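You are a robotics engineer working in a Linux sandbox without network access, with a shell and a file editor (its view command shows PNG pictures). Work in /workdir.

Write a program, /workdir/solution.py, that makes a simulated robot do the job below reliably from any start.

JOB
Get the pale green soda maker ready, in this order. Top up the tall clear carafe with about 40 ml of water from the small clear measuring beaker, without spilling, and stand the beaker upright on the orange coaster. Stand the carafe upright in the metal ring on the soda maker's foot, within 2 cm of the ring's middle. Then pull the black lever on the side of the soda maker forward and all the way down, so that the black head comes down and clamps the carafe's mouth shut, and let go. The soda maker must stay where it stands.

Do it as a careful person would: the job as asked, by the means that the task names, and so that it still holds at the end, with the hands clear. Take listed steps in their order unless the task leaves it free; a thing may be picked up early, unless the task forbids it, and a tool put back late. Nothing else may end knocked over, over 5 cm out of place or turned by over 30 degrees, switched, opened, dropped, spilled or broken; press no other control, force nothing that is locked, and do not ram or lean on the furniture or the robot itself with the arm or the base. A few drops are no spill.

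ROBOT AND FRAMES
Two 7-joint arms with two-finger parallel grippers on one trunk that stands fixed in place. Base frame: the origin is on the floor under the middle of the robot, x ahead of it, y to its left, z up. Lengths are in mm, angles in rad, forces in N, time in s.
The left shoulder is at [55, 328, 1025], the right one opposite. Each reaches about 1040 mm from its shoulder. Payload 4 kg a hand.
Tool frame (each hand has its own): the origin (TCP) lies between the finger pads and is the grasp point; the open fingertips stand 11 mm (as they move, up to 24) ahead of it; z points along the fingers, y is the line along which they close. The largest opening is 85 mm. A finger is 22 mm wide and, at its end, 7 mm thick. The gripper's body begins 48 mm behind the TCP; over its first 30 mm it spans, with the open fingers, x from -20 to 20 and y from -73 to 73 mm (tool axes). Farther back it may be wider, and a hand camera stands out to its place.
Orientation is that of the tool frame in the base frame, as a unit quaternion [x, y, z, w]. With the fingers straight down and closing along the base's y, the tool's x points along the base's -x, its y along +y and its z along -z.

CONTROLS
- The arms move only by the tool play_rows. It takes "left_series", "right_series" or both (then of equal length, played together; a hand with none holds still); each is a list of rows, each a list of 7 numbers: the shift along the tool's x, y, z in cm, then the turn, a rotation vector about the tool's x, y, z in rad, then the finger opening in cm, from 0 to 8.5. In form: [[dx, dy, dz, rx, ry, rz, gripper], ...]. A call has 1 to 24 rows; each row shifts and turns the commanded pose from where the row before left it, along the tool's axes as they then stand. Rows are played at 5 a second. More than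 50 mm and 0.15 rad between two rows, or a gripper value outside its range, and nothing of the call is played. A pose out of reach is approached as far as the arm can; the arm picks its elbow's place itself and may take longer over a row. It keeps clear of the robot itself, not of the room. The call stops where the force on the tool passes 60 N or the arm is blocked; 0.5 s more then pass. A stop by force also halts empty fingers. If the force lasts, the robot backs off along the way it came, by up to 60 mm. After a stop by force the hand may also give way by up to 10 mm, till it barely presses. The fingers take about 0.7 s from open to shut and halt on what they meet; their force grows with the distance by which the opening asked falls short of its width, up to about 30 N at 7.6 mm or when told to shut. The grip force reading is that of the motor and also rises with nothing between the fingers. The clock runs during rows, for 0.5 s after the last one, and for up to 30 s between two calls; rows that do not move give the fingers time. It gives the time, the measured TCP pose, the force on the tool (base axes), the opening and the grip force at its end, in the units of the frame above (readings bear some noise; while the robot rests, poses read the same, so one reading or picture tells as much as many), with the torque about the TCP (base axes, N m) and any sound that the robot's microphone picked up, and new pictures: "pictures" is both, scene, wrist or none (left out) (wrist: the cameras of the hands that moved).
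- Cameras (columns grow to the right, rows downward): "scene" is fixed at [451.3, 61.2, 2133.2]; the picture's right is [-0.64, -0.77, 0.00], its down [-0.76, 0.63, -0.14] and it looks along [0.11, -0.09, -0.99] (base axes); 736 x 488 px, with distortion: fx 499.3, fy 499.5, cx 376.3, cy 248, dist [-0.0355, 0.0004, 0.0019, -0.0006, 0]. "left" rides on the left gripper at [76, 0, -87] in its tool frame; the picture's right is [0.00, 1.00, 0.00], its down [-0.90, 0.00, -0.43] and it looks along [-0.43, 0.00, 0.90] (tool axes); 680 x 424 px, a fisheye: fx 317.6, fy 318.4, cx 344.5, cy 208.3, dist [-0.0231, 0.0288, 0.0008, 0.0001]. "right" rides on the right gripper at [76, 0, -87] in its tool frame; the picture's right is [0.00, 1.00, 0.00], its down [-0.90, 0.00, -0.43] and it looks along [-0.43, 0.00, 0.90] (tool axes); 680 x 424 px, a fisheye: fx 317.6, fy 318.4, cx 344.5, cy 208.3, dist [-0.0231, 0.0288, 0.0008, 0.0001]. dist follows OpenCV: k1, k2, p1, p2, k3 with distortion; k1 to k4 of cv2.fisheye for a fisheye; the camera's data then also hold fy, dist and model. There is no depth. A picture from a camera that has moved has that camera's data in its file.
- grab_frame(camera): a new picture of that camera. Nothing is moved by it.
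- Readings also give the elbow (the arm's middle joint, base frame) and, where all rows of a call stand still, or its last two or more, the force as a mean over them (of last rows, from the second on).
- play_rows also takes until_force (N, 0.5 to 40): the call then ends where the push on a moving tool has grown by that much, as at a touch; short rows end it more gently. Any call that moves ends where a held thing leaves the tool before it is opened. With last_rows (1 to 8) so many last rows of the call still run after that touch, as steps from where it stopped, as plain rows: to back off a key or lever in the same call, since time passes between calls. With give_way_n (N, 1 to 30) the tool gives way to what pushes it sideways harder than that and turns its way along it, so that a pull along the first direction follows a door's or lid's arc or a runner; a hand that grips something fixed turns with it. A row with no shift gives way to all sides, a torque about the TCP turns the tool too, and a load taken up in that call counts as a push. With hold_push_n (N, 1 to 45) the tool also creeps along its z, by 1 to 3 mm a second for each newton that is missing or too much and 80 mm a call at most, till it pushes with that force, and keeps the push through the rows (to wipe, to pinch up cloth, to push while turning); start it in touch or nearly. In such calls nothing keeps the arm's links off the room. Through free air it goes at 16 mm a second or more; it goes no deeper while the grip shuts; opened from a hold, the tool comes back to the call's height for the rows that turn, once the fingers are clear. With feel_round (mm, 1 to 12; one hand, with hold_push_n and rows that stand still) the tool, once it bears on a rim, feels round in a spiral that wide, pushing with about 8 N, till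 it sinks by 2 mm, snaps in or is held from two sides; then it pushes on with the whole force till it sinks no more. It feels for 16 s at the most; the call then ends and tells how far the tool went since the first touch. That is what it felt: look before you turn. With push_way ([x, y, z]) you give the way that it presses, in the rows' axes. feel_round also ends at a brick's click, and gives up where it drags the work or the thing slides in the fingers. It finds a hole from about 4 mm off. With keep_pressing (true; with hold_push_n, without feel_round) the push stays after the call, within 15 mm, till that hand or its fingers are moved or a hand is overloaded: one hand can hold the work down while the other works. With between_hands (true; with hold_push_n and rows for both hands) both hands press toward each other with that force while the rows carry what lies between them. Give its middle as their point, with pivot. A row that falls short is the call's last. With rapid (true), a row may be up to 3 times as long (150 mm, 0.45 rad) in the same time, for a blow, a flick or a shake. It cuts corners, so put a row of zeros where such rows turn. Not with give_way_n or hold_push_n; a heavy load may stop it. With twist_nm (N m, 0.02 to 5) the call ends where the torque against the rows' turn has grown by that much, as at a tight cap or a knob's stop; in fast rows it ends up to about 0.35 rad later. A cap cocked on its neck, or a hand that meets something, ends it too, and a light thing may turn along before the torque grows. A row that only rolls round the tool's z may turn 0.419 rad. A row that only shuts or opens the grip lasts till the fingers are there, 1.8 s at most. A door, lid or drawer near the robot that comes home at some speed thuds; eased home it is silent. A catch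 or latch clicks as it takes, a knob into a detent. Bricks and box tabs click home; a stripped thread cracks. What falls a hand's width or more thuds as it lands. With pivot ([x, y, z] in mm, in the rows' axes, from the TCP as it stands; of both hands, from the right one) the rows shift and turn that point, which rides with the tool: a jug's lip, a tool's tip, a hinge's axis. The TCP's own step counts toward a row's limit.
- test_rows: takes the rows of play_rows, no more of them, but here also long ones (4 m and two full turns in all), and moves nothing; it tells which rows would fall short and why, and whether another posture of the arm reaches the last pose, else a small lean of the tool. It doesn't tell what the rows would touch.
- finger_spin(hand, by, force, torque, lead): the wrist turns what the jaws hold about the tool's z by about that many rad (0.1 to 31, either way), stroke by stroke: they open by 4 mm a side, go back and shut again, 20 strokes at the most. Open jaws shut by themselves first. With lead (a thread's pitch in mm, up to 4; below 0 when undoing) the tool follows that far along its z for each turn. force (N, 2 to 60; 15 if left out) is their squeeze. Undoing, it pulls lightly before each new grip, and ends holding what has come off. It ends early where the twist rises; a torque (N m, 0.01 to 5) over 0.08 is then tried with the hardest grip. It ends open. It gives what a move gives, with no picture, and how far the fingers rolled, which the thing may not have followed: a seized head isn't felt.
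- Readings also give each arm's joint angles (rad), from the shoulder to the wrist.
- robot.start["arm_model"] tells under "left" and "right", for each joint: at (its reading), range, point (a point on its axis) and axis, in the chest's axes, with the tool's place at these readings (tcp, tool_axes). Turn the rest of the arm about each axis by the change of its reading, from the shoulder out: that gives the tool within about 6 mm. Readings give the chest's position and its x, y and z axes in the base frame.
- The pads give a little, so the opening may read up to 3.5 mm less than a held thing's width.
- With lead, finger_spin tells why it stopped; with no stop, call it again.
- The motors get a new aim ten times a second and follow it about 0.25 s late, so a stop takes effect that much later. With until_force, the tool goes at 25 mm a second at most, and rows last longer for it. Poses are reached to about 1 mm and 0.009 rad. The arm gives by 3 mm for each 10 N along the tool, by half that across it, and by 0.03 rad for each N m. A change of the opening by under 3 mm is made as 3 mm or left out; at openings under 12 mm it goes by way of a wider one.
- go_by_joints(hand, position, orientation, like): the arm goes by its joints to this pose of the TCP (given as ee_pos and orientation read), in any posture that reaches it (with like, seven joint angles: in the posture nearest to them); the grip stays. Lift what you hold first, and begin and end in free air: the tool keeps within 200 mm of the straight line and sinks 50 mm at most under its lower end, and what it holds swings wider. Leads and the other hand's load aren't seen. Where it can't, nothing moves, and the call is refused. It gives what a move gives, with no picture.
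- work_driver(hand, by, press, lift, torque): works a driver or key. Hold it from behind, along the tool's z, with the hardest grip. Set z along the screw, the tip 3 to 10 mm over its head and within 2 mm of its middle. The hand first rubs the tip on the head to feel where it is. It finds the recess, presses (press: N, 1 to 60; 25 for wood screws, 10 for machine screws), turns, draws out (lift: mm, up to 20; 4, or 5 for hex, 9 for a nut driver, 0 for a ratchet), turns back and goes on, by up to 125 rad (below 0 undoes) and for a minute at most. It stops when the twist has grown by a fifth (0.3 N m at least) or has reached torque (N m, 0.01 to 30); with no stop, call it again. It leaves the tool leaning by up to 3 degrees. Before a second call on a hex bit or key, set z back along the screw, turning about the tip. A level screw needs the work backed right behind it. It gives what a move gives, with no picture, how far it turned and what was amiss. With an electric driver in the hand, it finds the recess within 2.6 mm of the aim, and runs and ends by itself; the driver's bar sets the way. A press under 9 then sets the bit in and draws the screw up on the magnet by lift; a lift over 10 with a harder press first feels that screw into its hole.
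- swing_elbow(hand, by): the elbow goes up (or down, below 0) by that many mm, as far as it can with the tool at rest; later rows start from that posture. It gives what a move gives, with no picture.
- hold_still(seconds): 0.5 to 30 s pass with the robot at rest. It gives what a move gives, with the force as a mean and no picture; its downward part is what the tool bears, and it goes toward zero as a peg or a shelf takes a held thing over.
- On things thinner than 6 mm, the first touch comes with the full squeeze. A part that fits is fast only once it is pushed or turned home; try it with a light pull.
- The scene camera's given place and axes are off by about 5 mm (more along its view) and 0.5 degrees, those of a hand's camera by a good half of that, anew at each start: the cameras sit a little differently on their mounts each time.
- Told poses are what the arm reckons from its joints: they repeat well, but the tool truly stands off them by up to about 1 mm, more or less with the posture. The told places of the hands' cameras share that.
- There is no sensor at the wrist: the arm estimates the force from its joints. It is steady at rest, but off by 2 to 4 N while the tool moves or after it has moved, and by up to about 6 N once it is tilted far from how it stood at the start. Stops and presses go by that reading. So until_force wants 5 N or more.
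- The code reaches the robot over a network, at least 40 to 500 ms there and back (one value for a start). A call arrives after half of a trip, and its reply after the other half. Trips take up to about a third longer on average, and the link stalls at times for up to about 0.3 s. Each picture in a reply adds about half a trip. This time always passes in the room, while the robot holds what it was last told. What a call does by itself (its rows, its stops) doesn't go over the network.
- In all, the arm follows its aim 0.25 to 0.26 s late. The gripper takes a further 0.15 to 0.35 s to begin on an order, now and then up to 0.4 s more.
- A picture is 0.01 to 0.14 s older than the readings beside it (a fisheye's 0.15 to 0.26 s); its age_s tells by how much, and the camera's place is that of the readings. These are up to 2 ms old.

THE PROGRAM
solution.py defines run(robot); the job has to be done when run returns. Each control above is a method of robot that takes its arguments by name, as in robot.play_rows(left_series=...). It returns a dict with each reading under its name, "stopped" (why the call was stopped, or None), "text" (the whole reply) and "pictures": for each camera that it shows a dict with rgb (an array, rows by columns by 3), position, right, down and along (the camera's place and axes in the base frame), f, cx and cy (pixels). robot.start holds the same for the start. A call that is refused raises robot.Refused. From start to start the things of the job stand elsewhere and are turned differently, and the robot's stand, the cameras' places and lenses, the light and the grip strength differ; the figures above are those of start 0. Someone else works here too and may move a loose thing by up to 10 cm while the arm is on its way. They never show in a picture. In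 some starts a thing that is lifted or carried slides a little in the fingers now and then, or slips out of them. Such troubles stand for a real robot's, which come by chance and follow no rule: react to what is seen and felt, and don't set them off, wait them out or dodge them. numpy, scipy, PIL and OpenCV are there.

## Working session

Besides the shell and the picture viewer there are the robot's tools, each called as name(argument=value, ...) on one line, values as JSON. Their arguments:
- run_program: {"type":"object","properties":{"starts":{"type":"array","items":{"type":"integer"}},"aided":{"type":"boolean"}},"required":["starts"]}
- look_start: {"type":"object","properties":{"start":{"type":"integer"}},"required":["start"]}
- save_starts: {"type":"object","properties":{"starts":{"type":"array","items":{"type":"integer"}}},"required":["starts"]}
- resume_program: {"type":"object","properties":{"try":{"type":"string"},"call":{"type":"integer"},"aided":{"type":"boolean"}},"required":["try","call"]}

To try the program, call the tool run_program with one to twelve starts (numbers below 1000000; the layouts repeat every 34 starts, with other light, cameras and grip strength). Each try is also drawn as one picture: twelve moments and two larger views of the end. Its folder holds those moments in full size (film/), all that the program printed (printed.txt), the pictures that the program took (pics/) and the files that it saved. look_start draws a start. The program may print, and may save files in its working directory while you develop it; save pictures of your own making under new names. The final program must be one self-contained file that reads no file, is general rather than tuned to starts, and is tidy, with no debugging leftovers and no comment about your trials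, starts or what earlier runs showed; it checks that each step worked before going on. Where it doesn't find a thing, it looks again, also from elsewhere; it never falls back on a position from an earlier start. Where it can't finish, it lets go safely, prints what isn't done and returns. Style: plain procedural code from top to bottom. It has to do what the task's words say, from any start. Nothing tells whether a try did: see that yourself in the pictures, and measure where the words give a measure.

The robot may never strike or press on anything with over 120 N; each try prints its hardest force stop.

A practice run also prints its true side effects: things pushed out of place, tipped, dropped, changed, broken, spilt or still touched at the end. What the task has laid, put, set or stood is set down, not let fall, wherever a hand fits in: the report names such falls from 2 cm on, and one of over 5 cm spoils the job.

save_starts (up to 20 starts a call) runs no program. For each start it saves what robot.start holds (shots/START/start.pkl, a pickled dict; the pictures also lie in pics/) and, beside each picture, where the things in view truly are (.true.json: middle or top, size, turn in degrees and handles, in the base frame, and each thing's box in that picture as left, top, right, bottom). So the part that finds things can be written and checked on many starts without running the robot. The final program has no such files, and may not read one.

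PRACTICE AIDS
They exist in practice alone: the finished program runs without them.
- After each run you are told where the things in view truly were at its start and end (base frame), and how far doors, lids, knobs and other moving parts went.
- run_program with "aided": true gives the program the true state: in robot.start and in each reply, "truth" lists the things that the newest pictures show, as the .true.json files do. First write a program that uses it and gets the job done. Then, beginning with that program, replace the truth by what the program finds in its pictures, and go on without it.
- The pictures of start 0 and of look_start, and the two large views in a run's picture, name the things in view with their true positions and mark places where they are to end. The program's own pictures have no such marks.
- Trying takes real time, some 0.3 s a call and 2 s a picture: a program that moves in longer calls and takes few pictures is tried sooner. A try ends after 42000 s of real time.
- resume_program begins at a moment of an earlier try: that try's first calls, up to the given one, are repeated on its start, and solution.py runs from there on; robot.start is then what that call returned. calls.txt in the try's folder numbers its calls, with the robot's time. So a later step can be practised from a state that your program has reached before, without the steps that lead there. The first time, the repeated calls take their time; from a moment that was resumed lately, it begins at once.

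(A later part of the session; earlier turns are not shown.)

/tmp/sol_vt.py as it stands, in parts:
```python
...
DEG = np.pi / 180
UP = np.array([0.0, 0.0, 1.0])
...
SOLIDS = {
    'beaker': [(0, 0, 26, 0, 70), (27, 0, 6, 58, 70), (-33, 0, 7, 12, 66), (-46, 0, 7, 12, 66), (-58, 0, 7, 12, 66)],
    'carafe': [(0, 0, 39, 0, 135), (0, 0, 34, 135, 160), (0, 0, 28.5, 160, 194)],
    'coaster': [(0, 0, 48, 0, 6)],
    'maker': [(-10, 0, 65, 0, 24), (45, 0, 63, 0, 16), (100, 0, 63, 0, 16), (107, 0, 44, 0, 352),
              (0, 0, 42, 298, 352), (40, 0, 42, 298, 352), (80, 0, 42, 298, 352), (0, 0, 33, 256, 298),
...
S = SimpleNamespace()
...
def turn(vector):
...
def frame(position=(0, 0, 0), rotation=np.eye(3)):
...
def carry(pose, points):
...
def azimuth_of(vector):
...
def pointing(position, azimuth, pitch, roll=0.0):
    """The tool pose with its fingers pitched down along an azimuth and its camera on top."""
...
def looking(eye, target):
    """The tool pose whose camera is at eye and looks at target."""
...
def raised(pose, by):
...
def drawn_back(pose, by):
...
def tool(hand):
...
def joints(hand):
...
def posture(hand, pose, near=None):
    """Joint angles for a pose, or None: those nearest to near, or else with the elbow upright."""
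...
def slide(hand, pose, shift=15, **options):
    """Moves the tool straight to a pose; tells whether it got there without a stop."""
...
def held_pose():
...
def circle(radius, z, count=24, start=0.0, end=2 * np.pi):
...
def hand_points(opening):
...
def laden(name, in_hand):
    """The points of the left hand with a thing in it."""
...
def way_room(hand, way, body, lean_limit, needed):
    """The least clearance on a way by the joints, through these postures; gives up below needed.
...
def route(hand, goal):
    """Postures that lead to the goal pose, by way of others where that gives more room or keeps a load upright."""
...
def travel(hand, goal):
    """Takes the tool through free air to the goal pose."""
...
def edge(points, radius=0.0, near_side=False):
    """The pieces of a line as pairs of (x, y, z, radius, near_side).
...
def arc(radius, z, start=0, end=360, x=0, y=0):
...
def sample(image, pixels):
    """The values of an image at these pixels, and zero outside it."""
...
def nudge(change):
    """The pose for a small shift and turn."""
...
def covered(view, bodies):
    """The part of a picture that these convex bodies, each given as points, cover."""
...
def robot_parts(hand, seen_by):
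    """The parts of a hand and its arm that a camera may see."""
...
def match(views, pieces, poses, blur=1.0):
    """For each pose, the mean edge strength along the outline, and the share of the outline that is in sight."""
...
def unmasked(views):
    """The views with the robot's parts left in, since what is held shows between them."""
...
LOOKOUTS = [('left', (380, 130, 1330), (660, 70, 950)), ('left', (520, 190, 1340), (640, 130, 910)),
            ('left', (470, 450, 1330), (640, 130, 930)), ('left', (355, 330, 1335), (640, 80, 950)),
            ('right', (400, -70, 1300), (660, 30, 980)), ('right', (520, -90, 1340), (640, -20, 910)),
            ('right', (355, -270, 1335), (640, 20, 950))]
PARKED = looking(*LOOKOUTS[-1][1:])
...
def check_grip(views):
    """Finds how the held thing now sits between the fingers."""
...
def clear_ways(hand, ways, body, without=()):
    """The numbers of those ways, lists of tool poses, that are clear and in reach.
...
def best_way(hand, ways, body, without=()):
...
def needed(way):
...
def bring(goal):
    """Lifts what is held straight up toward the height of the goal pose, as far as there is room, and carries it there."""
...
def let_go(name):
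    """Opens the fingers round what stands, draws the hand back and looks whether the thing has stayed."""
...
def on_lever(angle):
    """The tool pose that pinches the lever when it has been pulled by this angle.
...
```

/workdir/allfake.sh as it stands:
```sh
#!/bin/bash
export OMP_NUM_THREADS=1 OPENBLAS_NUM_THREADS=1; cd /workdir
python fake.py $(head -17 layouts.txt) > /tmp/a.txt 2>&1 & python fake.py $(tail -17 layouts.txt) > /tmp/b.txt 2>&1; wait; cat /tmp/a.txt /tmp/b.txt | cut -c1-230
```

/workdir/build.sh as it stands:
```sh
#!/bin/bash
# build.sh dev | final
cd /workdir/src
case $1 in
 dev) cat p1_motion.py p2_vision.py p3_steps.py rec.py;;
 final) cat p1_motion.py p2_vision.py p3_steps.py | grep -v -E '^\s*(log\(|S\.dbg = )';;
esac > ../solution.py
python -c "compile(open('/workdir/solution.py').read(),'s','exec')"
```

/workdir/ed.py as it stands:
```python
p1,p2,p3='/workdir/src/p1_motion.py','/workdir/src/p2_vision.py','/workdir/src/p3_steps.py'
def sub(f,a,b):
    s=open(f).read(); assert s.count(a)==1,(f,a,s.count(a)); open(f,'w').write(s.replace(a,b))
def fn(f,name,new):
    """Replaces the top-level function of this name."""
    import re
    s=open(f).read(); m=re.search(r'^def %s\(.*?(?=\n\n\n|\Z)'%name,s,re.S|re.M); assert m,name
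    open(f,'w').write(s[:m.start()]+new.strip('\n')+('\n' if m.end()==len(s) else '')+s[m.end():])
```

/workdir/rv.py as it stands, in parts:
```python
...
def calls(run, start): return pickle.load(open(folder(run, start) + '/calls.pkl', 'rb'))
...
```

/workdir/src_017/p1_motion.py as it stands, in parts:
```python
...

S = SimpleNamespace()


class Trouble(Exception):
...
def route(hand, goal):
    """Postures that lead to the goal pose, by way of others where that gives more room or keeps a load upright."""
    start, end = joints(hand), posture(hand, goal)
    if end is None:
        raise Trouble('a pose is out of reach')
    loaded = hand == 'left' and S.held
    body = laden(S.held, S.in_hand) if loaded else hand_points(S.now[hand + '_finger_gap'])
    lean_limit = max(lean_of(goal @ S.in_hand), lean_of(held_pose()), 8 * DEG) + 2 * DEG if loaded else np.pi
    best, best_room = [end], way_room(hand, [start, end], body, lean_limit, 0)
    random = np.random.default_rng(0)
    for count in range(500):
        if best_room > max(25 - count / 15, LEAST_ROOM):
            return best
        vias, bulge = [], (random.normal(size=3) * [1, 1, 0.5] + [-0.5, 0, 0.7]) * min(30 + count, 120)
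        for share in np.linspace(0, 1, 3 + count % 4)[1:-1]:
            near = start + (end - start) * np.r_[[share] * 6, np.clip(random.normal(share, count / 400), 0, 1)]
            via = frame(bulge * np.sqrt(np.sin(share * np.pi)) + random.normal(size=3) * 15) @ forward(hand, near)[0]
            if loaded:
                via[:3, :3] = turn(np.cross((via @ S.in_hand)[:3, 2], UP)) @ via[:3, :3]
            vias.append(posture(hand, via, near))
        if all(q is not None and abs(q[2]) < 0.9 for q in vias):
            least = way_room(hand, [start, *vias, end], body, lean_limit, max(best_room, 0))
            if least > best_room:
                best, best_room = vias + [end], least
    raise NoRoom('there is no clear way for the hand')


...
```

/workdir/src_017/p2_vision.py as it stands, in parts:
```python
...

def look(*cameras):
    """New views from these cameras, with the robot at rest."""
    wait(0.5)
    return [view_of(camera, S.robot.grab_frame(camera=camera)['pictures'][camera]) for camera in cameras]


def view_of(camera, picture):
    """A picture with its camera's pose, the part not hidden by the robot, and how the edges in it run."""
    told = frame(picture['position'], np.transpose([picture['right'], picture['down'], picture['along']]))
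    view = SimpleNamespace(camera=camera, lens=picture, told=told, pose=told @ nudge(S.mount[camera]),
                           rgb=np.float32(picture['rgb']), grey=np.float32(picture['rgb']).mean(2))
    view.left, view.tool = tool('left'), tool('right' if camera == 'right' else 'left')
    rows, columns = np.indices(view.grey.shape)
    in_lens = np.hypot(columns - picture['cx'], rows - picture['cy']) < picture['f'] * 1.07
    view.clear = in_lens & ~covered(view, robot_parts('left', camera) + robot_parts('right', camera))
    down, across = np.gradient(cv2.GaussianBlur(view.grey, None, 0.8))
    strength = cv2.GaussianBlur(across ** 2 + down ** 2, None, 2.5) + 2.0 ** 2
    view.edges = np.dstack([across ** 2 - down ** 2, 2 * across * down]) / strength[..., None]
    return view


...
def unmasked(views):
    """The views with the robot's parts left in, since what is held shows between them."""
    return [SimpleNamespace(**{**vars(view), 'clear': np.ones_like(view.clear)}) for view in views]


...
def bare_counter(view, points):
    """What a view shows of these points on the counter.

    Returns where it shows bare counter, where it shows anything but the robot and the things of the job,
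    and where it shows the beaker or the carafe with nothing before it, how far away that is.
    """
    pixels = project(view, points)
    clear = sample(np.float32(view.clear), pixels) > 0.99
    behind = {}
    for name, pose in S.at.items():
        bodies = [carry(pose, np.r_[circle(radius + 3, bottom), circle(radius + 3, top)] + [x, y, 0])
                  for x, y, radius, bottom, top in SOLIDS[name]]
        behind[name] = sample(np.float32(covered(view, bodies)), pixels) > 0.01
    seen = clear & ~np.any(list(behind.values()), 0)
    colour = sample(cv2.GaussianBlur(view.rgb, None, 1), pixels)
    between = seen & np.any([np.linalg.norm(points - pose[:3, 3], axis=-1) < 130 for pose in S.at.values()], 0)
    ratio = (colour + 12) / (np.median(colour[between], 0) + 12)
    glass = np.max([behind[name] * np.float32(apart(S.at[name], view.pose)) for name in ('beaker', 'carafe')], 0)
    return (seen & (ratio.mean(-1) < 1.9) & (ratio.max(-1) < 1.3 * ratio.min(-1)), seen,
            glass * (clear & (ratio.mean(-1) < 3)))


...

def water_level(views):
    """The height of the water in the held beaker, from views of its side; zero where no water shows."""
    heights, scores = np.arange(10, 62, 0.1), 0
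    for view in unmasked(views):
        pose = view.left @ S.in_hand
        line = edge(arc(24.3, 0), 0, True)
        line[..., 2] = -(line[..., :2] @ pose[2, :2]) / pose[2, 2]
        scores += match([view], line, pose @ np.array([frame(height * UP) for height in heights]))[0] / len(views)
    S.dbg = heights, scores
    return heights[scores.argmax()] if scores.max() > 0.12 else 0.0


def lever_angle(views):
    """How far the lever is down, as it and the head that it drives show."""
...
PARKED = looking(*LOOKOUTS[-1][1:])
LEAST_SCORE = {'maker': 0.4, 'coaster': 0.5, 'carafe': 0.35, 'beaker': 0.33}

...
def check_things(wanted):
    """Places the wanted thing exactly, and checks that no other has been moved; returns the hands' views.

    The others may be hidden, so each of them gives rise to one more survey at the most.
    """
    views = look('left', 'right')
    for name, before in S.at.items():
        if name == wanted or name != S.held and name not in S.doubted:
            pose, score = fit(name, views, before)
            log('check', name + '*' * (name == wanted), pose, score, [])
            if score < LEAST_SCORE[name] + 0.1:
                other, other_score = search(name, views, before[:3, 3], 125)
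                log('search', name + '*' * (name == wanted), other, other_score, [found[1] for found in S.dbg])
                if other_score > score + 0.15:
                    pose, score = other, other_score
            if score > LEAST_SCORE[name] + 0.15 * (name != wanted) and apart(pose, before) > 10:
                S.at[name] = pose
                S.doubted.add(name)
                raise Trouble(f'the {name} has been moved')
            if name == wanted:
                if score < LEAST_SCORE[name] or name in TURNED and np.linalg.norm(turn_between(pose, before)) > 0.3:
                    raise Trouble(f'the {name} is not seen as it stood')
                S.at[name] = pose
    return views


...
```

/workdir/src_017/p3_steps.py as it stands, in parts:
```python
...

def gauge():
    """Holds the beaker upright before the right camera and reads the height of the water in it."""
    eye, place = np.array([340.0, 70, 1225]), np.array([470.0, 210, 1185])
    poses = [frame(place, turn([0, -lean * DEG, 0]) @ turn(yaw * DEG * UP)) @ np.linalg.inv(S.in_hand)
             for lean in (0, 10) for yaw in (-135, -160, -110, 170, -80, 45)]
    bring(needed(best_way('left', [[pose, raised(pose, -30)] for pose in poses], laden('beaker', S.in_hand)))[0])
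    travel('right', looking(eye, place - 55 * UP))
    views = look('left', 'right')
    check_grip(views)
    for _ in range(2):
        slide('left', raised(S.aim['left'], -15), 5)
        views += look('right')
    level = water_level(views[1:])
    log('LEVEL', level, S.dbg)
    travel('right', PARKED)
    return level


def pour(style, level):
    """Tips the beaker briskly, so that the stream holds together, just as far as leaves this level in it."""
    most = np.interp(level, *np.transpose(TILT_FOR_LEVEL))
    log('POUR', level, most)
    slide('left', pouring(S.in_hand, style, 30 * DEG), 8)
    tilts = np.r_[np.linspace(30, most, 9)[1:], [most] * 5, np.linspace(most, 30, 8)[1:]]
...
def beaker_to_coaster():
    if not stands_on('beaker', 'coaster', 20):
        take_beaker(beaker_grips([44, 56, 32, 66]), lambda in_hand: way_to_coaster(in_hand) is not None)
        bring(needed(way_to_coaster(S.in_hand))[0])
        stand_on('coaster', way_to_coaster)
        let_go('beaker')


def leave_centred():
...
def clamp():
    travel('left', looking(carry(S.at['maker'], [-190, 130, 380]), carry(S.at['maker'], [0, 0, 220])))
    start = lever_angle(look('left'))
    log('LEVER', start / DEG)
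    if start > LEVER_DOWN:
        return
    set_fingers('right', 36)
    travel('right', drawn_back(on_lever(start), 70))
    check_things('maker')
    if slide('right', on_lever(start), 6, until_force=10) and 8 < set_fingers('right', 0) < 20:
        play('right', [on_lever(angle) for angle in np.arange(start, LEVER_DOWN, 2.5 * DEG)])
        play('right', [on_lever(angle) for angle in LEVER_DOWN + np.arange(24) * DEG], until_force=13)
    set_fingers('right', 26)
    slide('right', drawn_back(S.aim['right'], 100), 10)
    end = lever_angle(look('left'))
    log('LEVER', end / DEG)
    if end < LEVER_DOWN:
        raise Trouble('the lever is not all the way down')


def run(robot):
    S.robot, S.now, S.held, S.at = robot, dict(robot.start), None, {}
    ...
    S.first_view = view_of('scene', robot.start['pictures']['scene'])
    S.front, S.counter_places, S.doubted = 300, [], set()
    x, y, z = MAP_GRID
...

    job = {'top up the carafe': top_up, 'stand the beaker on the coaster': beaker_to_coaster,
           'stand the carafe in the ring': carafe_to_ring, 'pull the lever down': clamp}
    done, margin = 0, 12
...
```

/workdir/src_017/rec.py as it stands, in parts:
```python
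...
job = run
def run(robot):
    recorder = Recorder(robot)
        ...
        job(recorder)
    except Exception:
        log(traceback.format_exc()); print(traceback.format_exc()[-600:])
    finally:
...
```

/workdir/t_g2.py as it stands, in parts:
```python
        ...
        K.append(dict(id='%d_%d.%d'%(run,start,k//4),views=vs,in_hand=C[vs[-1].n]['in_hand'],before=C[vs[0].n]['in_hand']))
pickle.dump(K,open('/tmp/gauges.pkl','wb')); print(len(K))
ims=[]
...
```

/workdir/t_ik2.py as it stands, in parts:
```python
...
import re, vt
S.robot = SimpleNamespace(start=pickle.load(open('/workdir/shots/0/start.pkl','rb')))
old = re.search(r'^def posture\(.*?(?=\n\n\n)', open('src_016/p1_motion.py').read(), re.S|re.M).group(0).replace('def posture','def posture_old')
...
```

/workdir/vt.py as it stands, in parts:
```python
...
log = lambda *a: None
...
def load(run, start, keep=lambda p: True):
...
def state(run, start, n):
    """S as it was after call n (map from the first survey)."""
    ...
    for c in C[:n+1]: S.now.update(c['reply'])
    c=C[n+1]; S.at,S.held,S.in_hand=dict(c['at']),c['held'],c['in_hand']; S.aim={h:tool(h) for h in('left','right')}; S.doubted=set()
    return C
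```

```bash
cd /workdir && export OMP_NUM_THREADS=1 OPENBLAS_NUM_THREADS=1 && python - <<'EOF'
from ed import *
sub(p2,'''def look(*cameras):''','''def solid_parts(name, pose):
    return [carry(pose, np.r_[circle(radius + 3, bottom), circle(radius + 3, top)] + [x, y, 0])
            for x, y, radius, bottom, top in SOLIDS[name]]


def look(*cameras):''')
sub(p2,'''the part not hidden by the robot, and how''','''the part not hidden by the robot or its load, and how''')
sub(p2,'''    view.clear = in_lens & ~covered(view, robot_parts('left', camera) + robot_parts('right', camera))
''','''    load = solid_parts(S.held, held_pose()) if S.held else []
    view.clear = in_lens & ~covered(view, robot_parts('left', camera) + robot_parts('right', camera) + load)
''')
sub(p2,'''    behind = {}
    for name, pose in S.at.items():
        bodies = [carry(pose, np.r_[circle(radius + 3, bottom), circle(radius + 3, top)] + [x, y, 0])
                  for x, y, radius, bottom, top in SOLIDS[name]]
        behind[name] = sample(np.float32(covered(view, bodies)), pixels) > 0.01
''','''    behind = {name: sample(np.float32(covered(view, solid_parts(name, pose))), pixels) > 0.01 for name, pose in S.at.items()}
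''')
sub(p2,'''"""The views with the robot's parts left in, since what is held shows between them."""''','''"""The views with nothing left out, for looking at what is held."""''')
sub(p2,"'carafe': 0.35, 'beaker': 0.33}","'carafe': 0.42, 'beaker': 0.33}")
sub(p2,"name != S.held and name not in S.doubted:","name != S.held and name in S.watched:")
sub(p2,"S.doubted.add(name)","S.watched.discard(name)")
sub(p3,"S.front, S.counter_places, S.doubted = 300, [], set()","S.front, S.counter_places, S.watched = 300, [], set(SOLIDS)")
sub(p3,'''        let_go('beaker')
''','''        let_go('beaker')
        S.watched.discard('beaker')
''')
fn(p2,'water_level','''
def water_level(views):
    """The height of the water in the held beaker, from views of its side; zero where no line stands out."""
    heights, scores = np.arange(10, 62, 0.1), 0
    for view in unmasked(views):
        pose = view.left @ S.in_hand
        line = edge(arc(24.3, 0), 0, True)
        line[..., 2] = -(line[..., :2] @ pose[2, :2]) / pose[2, 2]
        scores += match([view], line, pose @ np.array([frame(height * UP) for height in heights]))[0] / len(views)
    S.dbg = heights, scores
    level = heights[scores.argmax()]
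    return level * (scores.max() > max(scores[abs(heights - level) > 5].max(), 0) + 0.2)
''')
fn(p3,'gauge','''
def gauge():
    """Holds the beaker upright before the right camera, with the fingers to the sides, and reads its water's height."""
    eye, place = np.array([340.0, 70, 1225]), np.array([470.0, 210, 1185])
    for attempt in range(3):
        askew = azimuth_of(S.in_hand[1]) % np.pi - np.pi / 2
        stands = [frame(place, turn([0, -lean * DEG, 0]) @ turn((yaw * DEG - askew) * UP))
                  for lean in (0, 10) for yaw in np.roll([-135, -150, -120, 45, 30, 60], -attempt)]
        ways = [[pose, raised(pose, -30)] for pose in stands @ np.linalg.inv(S.in_hand)]
        bring(needed(best_way('left', ways, laden('beaker', S.in_hand)))[0])
        travel('right', looking(eye, place - 55 * UP))
        views = look('left', 'right')
        check_grip(views)
        for _ in range(2):
            slide('left', raised(S.aim['left'], -15), 5)
            views += look('right')
        level = water_level(views[1:])
        log('LEVEL', level, S.dbg)
        travel('right', PARKED)
        if level:
            break
    return level
''')
sub('/workdir/vt.py','S.doubted=set()','S.watched=set(SOLIDS)')
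EOF
cat > t_g3.py <<'EOF'
from vt import *
S.robot = SimpleNamespace(start=pickle.load(open('/workdir/shots/0/start.pkl','rb')))
K=pickle.load(open('/tmp/gauges.pkl','rb')); S.held='beaker'
out=[]
for k in K:
    for v in k['views']: v.edges=np.float32(v.edges)
    S.in_hand=k['in_hand']; l=water_level(k['views'][1:]); h,s=S.dbg
    out.append('%s %.1f m%.2f'%(k['id'],l,s.max()-max(s[abs(h-h[s.argmax()])>5].max(),0)))
print(' | '.join(out))
state(17,16,48); S.held='beaker'
place=np.array([470.0, 210, 1185])
for pitch in (90,78,102):
  for swing in (0,12,-12):
    line=''
    for az in (0,28,52,-28,-52,180,208,232,152,128):
        S.in_hand=nudge([0,0,0,0,swing*DEG,0])@np.linalg.inv(pointing([0,0,49],az*DEG,pitch*DEG))
        askew = azimuth_of(S.in_hand[1]) % np.pi - np.pi / 2
        opts=[(lean,yaw) for lean in (0, 10) for yaw in [-135, -150, -120, 45, 30, 60]]
        stands = [frame(place, turn([0, -lean * DEG, 0]) @ turn((yaw * DEG - askew) * UP)) for lean,yaw in opts]
        ways = [[pose, raised(pose, -30)] for pose in stands @ np.linalg.inv(S.in_hand)]
        n=list(clear_ways('left',ways,laden('beaker',S.in_hand)))
        line+=' %s/%d'%(str(opts[n[0]]).replace(' ','') if n else None,len(n))
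    print(pitch,swing,line)
EOF
python t_g3.py
```

```text
15_4.0 41.8 m0.63 | 15_4.1 21.8 m0.64 | 16_12.0 38.6 m0.37 | 16_12.1 17.0 m0.76 | 16_16.0 42.0 m0.53 | 16_16.1 21.8 m0.50 | 16_23.0 38.8 m0.58 | 16_23.1 16.8 m0.71 | 16_30.0 43.2 m0.63 | 16_30.1 22.2 m0.81 | 16_9.0 42.3 m0.55 | 16_9.1 21.3 m0.80 | 17_0.0 36.8 m0.59 | 17_0.1 14.9 m0.87 | 17_16.0 0.0 m0.11 | 17_16.1 0.0 m0.12 | 17_18.0 36.5 m0.45 | 17_18.1 14.7 m0.80 | 17_23.0 38.7 m0.67 | 17_23.1 38.7 m0.65 | 17_23.2 17.2 m0.73 | 17_26.0 40.0 m0.52 | 17_26.1 18.8 m0.79 | 17_33.0 41.1 m0.71 | 17_33.1 19.8 m0.57 | 17_5.0 39.9 m0.60 | 17_5.1 19.4 m0.77 | 17_7.0 41.7 m0.58 | 17_7.1 21.1 m0.74
90 0  (0,-135)/12 (0,-135)/12 (0,-135)/12 (0,-135)/12 (0,-135)/12 (0,-135)/12 (0,-135)/12 (0,-135)/12 (0,-135)/12 (0,-135)/12
90 12  (0,-135)/9 (0,-135)/9 (0,-135)/9 (0,-135)/9 (0,-135)/9 (0,45)/9 (0,45)/9 (0,45)/9 (0,45)/9 (0,45)/9
90 -12  (0,45)/9 (0,45)/9 (0,45)/9 (0,45)/9 (0,45)/9 (0,-135)/9 (0,-135)/9 (0,-135)/9 (0,-135)/9 (0,-135)/9
78 0  (0,45)/9 (0,45)/9 (0,45)/9 (0,45)/9 (0,45)/9 (0,-135)/9 (0,-135)/9 (0,-135)/9 (0,-135)/9 (0,-135)/9
78 12  (0,-135)/12 (0,-135)/12 (0,-135)/12 (0,-135)/12 (0,-135)/12 (0,-135)/12 (0,-135)/12 (0,-135)/12 (0,-135)/12 (0,-135)/12
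78 -12  (0,45)/7 (0,45)/7 (0,45)/7 (0,45)/7 (0,45)/7 (0,-135)/7 (0,-135)/7 (0,-135)/7 (0,-135)/7 (0,-135)/7
102 0  (0,-135)/9 (0,-135)/9 (0,-135)/9 (0,-135)/9 (0,-135)/9 (0,45)/9 (0,45)/9 (0,45)/9 (0,45)/9 (0,45)/9
102 12  (0,-135)/7 (0,-135)/7 (0,-135)/7 (0,-135)/7 (0,-135)/7 (0,45)/7 (0,45)/7 (0,45)/7 (0,45)/7 (0,45)/7
102 -12  (0,-135)/12 (0,-135)/12 (0,-135)/12 (0,-135)/12 (0,-135)/12 (0,-135)/12 (0,-135)/12 (0,-135)/12 (0,-135)/12 (0,-135)/12
```

View /workdir/runs/017_start33/film.png

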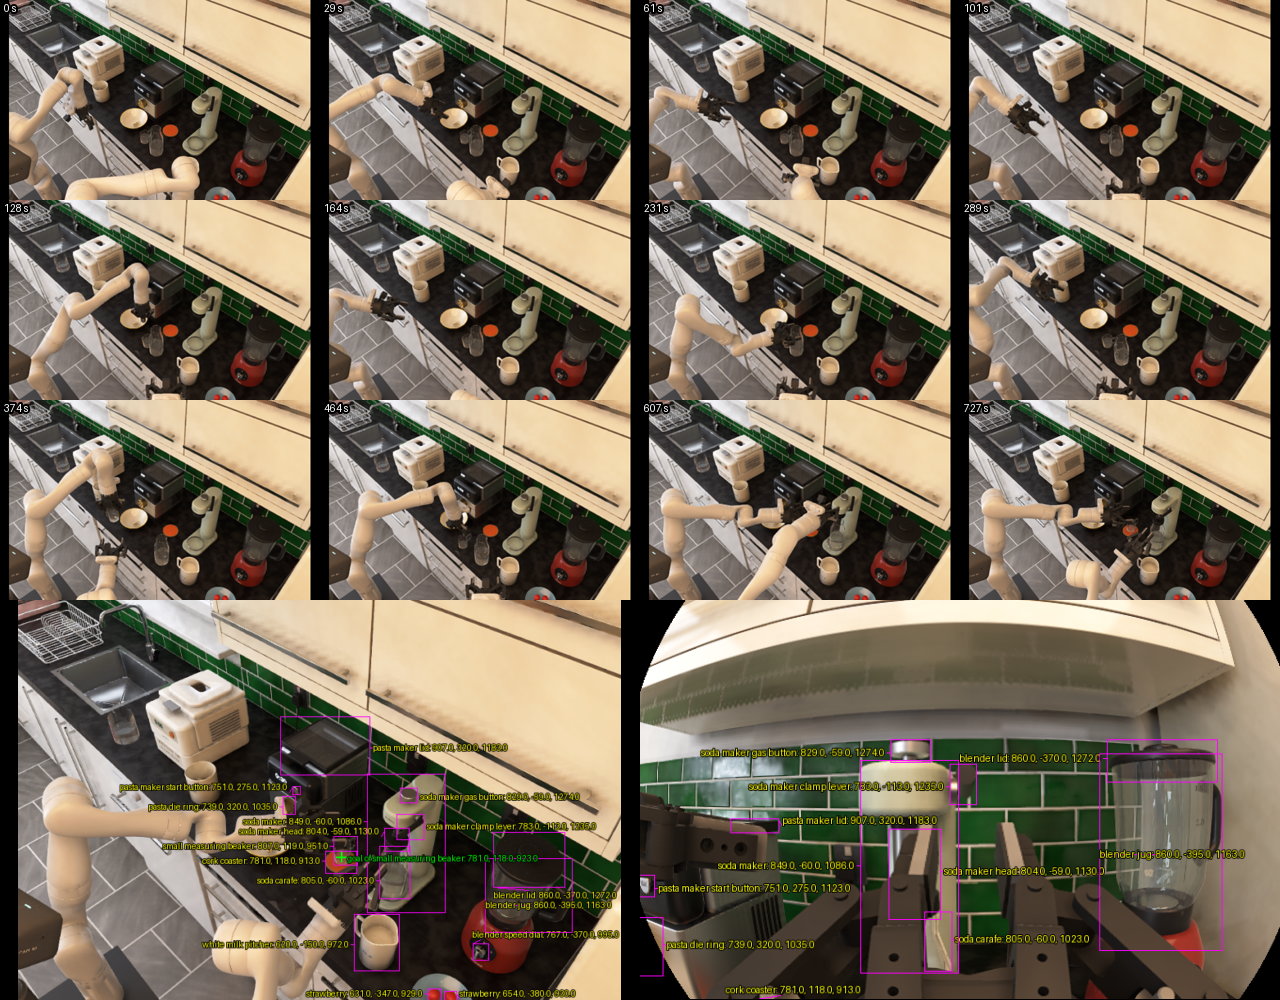

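```bash
cd /workdir && export OMP_NUM_THREADS=1 OPENBLAS_NUM_THREADS=1 && python - <<'EOF'
from ed import *
sub(p3,'''def run(robot):''','''def withdraw():
    travel('right', PARKED)
    travel('left', looking(*LOOKOUTS[3][1:]))


def run(robot):''')
sub(p3,"""'pull the lever down': clamp}""","""'pull the lever down': clamp, 'clear the hands': withdraw}""")
sub('/workdir/src/rec.py',"    except Exception:\n        log(traceback.format_exc())","    except Exception:\n        log(traceback.format_exc())")
EOF
python fake.py 13_1:3 13_1:16 13_0:0 10_4:23 13_9:7 | cut -c1-220; ./build.sh dev
```

```text
13_1:3 19s 59 hops, least 25 l [-173, 37, 38] handle [-192, 0, 956] map21 carafe_to_ring>bring>slide: b az180 p90 | b az180 p44 | c az-20 p8 | jump 0.31 run | jump 0.35 run
13_1:16 21s 75 hops, least 10 l [-6, -68, -21] dish [-213, 321, 965] map9 beaker_to_coaster>take_beaker>take: b az-40 p90 | b az-166 p32 | c az-20 p8 | jump 0.54 run
13_0:0 25s 66 hops, least 23 l [17, -70, -45] pasta [98, 254, 1005] map9 beaker_to_coaster>let_go>set_fingers: b az166 p90 | b az166 p66 | c az-5 p8 | !!! there is no clear way for the hand @run>withdraw>travel>route
10_4:23 27s 67 hops, least 28 l [11, -47, 19] dish [-206, 288, 943] map21 top_up>take_beaker>take: b az52 p78 | b az0 p78 | b az-28 p44 | c az-35 p8
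13_9:7 16s 64 hops, least 8 l [11, -47, 19] dish [-165, 290, 943] map9 top_up>take_beaker>take: b az28 p78 | jump 0.34 top_up | jump 0.30 top_up | b az-28 p66 | c az-5 p8
```

```bash
cd /workdir && export OMP_NUM_THREADS=1 OPENBLAS_NUM_THREADS=1 && cat > t_w.py <<'EOF'
from vt import *
import vt
for run,start in [(17,s) for s in (0,5,7,16,18,23,26,33)]:
    C=rv.calls(run,start); state(run,start,len(C)-2); line=''
    for hand,goal in (('left',looking(*LOOKOUTS[3][1:])),('right',PARKED)):
        body=hand_points(S.now[hand+'_finger_gap']); q0=joints(hand); t=time.time()
        try: w=route(hand,goal); r='%d vias room %.0f'%(len(w)-1,way_room(hand,[q0,*w],body,np.pi,0))
        except Trouble: r='NONE'
        line+=' | %s %s %s q%s'%(hand,tool(hand)[:3,3].round(),r,q0.round(1))
    print(start,line)
EOF
python t_w.py
```

```text
0  | left [ 574.   29. 1201.] 4 vias room 31 q[ 0.4  0.1 -0.1  2.1  0.3 -0.5 -0.2] | right [ 545. -112. 1193.] NONE q[ 0.9  0.6  0.1  2.3  2.3  1.9 -3. ]
5  | left [ 575.   29. 1201.] 4 vias room inf q[ 0.4  0.1 -0.   2.1  0.3 -0.5 -0.2] | right [ 548. -115. 1193.] NONE q[ 0.9  0.6  0.1  2.3  2.4  1.9 -3.1]
7  | left [ 627.   78. 1201.] 4 vias room 29 q[ 0.2  0.2 -0.   2.   0.7 -0.6 -0.5] | right [ 599.  -64. 1196.] 3 vias room 16 q[ 1.   0.7  0.3  2.1  2.3  1.6 -3. ]
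16  | left [ 675.   28. 1202.] 3 vias room 31 q[ 0.3  0.3 -0.   1.9  0.6 -0.5 -0.5] | right [ 649. -115. 1194.] 1 vias room 29 q[ 0.7  0.7  0.1  2.1  2.6  1.7 -3. ]
18  | left [ 575.   78. 1201.] 3 vias room inf q[ 0.2  0.1 -0.1  2.2  0.6 -0.6 -0.4] | right [ 548.  -63. 1196.] 2 vias room 13 q[ 1.   0.6  0.2  2.2  2.3  1.7 -3. ]
23  | left [ 674.   79. 1201.] 3 vias room 29 q[ 0.2  0.3 -0.1  1.9  0.7 -0.6 -0.6] | right [ 648.  -64. 1192.] 3 vias room 39 q[ 0.9  0.7  0.2  2.   2.4  1.6 -3. ]
26  | left [ 576.   28. 1201.] 4 vias room 27 q[ 0.4  0.1 -0.1  2.1  0.3 -0.5 -0.2] | right [ 548. -113. 1194.] NONE q[ 0.9  0.6  0.1  2.3  2.4  1.9 -3.1]
33  | left [ 676.   29. 1201.] 1 vias room 27 q[ 0.3  0.3 -0.1  1.9  0.6 -0.5 -0.4] | right [ 650. -114. 1193.] 2 vias room 21 q[ 0.7  0.7  0.2  2.1  2.5  1.7 -3. ]
```

```bash
cd /workdir && export OMP_NUM_THREADS=1 OPENBLAS_NUM_THREADS=1 && python - <<'EOF'
from ed import *
sub(p3,'''    slide('right', drawn_back(S.aim['right'], 100), 10)
''','''    slide('right', drawn_back(S.aim['right'], 100), 10)
    slide('right', drawn_back(on_lever(0), 130))
''')
sub(p3,'''    travel('right', PARKED)
    travel('left', looking(*LOOKOUTS[3][1:]))
''','''    travel('right', PARKED)
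    travel('left', looking(*LOOKOUTS[3][1:]))
''')
EOF
./allfake.sh | cut -c1-12,80-230 | grep -E '!!!|SHORT|jump|Error' ; grep -c . /tmp/a.txt /tmp/b.txt; cat /tmp/a.txt /tmp/b.txt | awk '{print $6}' | sort -n | head -4;  ./build.sh dev
```

```text
13_1:3 15s 5e_to_ring>bring>slide: b az180 p90 | b az180 p44 | c az-20 p8 | jump 0.31 run | jump 0.35 run | jump 0.34 clamp | jump 0.33 clamp
13_1:4 15s 6r_to_coaster>let_go>slide: b az-152 p78 | b az180 p56 | c az-20 p8 | jump 0.54 run | jump 0.34 clamp | jump 0.32 clamp
13_9:7 14s 6ake_beaker>take: b az28 p78 | jump 0.34 top_up | jump 0.30 top_up | b az-28 p66 | c az-5 p8
10_4:8 12s 5p>take_beaker>take: b az180 p78 | b az180 p56 | c az-20 p8 | jump 0.31 clamp
13_1:16 16s r_to_coaster>take_beaker>take: b az-40 p90 | b az-166 p32 | c az-20 p8 | jump 0.54 run | jump 0.34 clamp | jump 0.32 clamp
13_0:18 15s r_to_coaster>take_beaker>take: b az-140 p90 | b az166 p44 | jump 0.35 bring | c az10 p8
13_1:19 13s er_to_coaster>let_go>slide: b az-166 p78 | b az180 p56 | c az-20 p8 | jump 0.31 clamp
10_4:20 13s ker_to_coaster>let_go>slide: b az-152 p78 | b az180 p56 | c az-20 p8 | jump 0.54 run | jump 0.34 clamp | jump 0.32 clamp
13_1:21 15s r_to_coaster>let_go>set_fingers: b az180 p90 | b az180 p44 | c az-20 p8 | jump 0.31 run | jump 0.35 run | jump 0.34 clamp | jump 0.33 clamp
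10_4:23 26s p>take_beaker>take: b az52 p78 | b az0 p78 | b az-28 p44 | c az-35 p8 | jump 0.31 clamp
13_0:24 15s urvey>travel: b az152 p78 | !!! there is no clear way for the hand @run>top_up>gauge>bring>travel>route
13_9:28 17s >take_beaker>take: b az-180 p90 | b az152 p56 | c az-20 p8 | jump 0.31 run | jump 0.35 run | jump 0.34 clamp | jump 0.33 clamp
10_4:29 14s _to_coaster>take_beaker>put_aside: b az152 p90 | b az14 p44 | c az-20 p8 | jump 0.54 run | jump 0.34 clamp | jump 0.32 clamp
13_9:33 11s _to_coaster>take_beaker>take: b az-140 p90 | b az-166 p56 | c az-20 p8 | jump 0.54 run | jump 0.34 clamp | jump 0.32 clamp
/tmp/a.txt:17
/tmp/b.txt:17
8
10
12
12
```

```bash
cd /workdir && export OMP_NUM_THREADS=1 OPENBLAS_NUM_THREADS=1 && cat > t_f.py <<'EOF'
import fake, vt, sys, builtins
from vt import *
orig=vt.route
def route2(hand,goal):
    t=time.time(); q0=joints(hand)
    try: w=orig(hand,goal)
    except Trouble:
        builtins.print('FAIL',hand,tool(hand)[:3,3].round(),q0.round(2),'->',goal[:3,3].round(),posture(hand,goal).round(2)); raise
    if time.time()-t>0.8: builtins.print('%.1fs'%(time.time()-t),hand,S.held,len(w),q0.round(1),w[-1].round(1),[f.name for f in traceback.extract_stack()][-4:-1])
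    return w
import traceback
vt.route=route2
for a in sys.argv[1:]: builtins.print(a, fake.attempt(*map(int, a.replace(':', '_').split('_')))[-120:])
EOF
python t_f.py 13_0:24 13_1:16 13_0:6 13_1:30 10_4:23 13_0:0
```

```text
FAIL left [ 554.  116. 1209.] [ 0.35  0.47  0.03  0.74 -0.14  1.76 -2.54] -> [ 470.  210. 1234.] [ 0.42  0.25 -0.01  0.98  0.2   1.83  1.99]
13_0:24 1] map40 survey>travel: b az152 p78 | !!! there is no clear way for the hand @run>top_up>gauge>bring>travel>route2>route
1.3s left None 4 [-0.9 -0.3  0.   2.1 -1.2  1.5  1.9] [ 0.3  0.7  0.   0.8 -0.   1.6 -2.7] ['take_beaker', 'take', 'travel']
3.2s left beaker 3 [ 0.3  0.2  0.   2.2 -0.3 -0.3  0.2] [ 0.3  0.6 -0.   1.6  0.  -0.  -0. ] ['beaker_to_coaster', 'bring', 'travel']
1.7s right carafe 5 [-0.6 -0.3  0.   2.2 -1.3  1.4  1.8] [ 0.1  0.2 -0.   2.1  0.8 -0.6 -0.5] ['carafe_to_ring', 'watch', 'travel']
13_1:16 to_coaster>take_beaker>take: b az-40 p90 | b az-166 p32 | c az-20 p8 | jump 0.54 run | jump 0.34 clamp | jump 0.32 clamp
5.1s left None 3 [-0.9 -0.3  0.   2.1 -1.2  1.5  1.9] [ 0.5  0.7  0.   0.8 -0.   1.6 -2.5] ['take_beaker', 'take', 'travel']
1.3s right beaker 3 [-0.6 -0.3  0.   2.2 -1.3  1.4  1.8] [ 1.1  0.3  0.   2.4 -0.3 -1.1  0.1] ['top_up', 'gauge', 'travel']
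1.3s right beaker 4 [ 1.1  0.3  0.   2.4 -0.3 -1.1  0.1] [-0.6 -0.3  0.   2.2 -1.3  1.4  1.8] ['top_up', 'gauge', 'travel']
1.4s right beaker 3 [-0.6 -0.3  0.   2.2 -1.3  1.4  1.8] [ 1.1  0.3  0.   2.4 -0.3 -1.1  0.1] ['top_up', 'gauge', 'travel']
1.3s right beaker 4 [ 1.1  0.3  0.   2.4 -0.3 -1.1  0.1] [-0.6 -0.3  0.   2.2 -1.3  1.4  1.8] ['top_up', 'gauge', 'travel']
3.1s left None 5 [ 0.4  0.9  0.   0.5  0.1  1.3 -0.4] [ 1.3  0.2 -0.   2.2 -1.4 -1.3  0.7] ['carafe_to_ring', 'take', 'travel']
13_0:6 st 27 l [-17, -70, -84] pasta [22, 250, 1118] map9 beaker_to_coaster>let_go>slide: b az180 p90 | b az152 p66 | c az-5 p8
1.2s left None 5 [-0.9 -0.3  0.   2.1 -1.2  1.5  1.9] [ 0.8  0.3  0.   2.2 -0.6 -0.8  0.3] ['take_beaker', 'take', 'travel']
2.3s left None 5 [ 0.8  0.2  0.   2.4 -0.5 -0.9  0.3] [ 0.3  0.8 -0.   0.7  0.   1.7  1.5] ['take_beaker', 'take', 'travel']
1.8s left None 5 [ 0.3  0.8  0.   0.6 -0.   1.7 -0.6] [ 0.1  0.3 -0.1  1.9 -0.5  0.2  0.6] ['take_beaker', 'take', 'travel']
13_1:30 -46, -140] pasta [-45, 254, 1186] map29 beaker_to_coaster>take_beaker>put_aside: c az-20 p8 | b az-140 p90 | b az180 p44
1.3s left None 5 [-0.9 -0.3  0.   2.1 -1.2  1.5  1.9] [ 0.3  0.5  0.   1.1  0.2  1.4 -1. ] ['take_beaker', 'take', 'travel']
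1.4s right carafe 3 [-0.6 -0.3  0.   2.2 -1.3  1.4  1.8] [ 0.2  0.3 -0.   2.1  0.5 -0.6 -0.4] ['carafe_to_ring', 'watch', 'travel']
10_4:23 dish [-206, 288, 943] map21 top_up>take_beaker>take: b az52 p78 | b az0 p78 | b az-28 p44 | c az-35 p8 | jump 0.31 clamp
1.0s right beaker 5 [ 1.1  0.3  0.   2.4 -0.3 -1.1  0.1] [-0.6 -0.3  0.   2.2 -1.3  1.4  1.8] ['top_up', 'gauge', 'travel']
1.0s right beaker 5 [ 1.1  0.3  0.   2.4 -0.3 -1.1  0.1] [-0.6 -0.3  0.   2.2 -1.3  1.4  1.8] ['top_up', 'gauge', 'travel']
2.4s left None 5 [ 0.4  1.   0.   0.4  0.2  1.4 -0.5] [ 1.3  0.2 -0.   2.3 -1.4 -1.3  0.6] ['carafe_to_ring', 'take', 'travel']
0.8s right None 4 [ 0.8  0.   0.1  1.5  1.   0.8 -1.1] [-0.6 -0.3  0.   2.2 -1.3  1.4  1.8] ['run', 'withdraw', 'travel']
0.9s left None 4 [ 0.4  0.1 -0.   2.1  0.3 -0.5 -0.2] [-0.9 -0.3  0.   2.1 -1.2  1.5  1.9] ['run', 'withdraw', 'travel']
13_0:0  l [17, -70, -45] pasta [98, 254, 1005] map9 beaker_to_coaster>let_go>set_fingers: b az166 p90 | b az166 p66 | c az-5 p8
```

```bash
cd /workdir && export OMP_NUM_THREADS=1 OPENBLAS_NUM_THREADS=1 && python - <<'EOF'
from ed import *
sub(p1,"S = SimpleNamespace()\n","S = SimpleNamespace()\nRANDOM = np.random.default_rng(0)\n")
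sub(p1,"    random = np.random.default_rng(0)\n","")
s=open(p1).read().replace('random.normal','RANDOM.normal'); open(p1,'w').write(s)
sub(p1,"turn(np.cross((via @ S.in_hand)[:3, 2], UP)) @","turn(np.cross((via @ S.in_hand)[:3, 2], UP) * RANDOM.uniform(0.65, 1)) @")
sub(p3,"np.roll([-135, -150, -120, 45, 30, 60], -attempt)]","np.roll([-135, 45, -150, 30, -120, 60], -attempt)]")
sub(p3,'''        bring(needed(best_way('left', ways, laden('beaker', S.in_hand)))[0])
''','''        try:
            bring(needed(best_way('left', ways, laden('beaker', S.in_hand)))[0])
        except NoRoom:
            continue
''')
sub(p3,'''        if level:
            break
    return level
''','''        if level:
            return level
    return 0.0
''')
EOF
python t_f.py 13_0:24 | tail -3; ./allfake.sh | cut -c1-12,80-230 | grep -E '!!!|SHORT|Error' ; grep -c . /tmp/a.txt /tmp/b.txt; cat /tmp/a.txt /tmp/b.txt | awk '{print $6}' | sort -n | head -4;  ./build.sh dev
```

```text
1.0s right beaker 4 [ 1.1  0.3  0.   2.4 -0.3 -1.1  0.1] [-0.6 -0.3  0.   2.2 -1.3  1.4  1.8] ['top_up', 'gauge', 'travel']
0.8s right beaker 3 [ 1.1  0.3  0.   2.4 -0.3 -1.1  0.1] [-0.6 -0.3  0.   2.2 -1.3  1.4  1.8] ['top_up', 'gauge', 'travel']
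13_0:24 ast 21 l [-175, 39, 27] handle [-173, -5, 962] map21 carafe_to_ring>bring>travel: b az152 p78 | b az180 p44 | c az-20 p8
/tmp/a.txt:17
/tmp/b.txt:17
8
10
12
12
```

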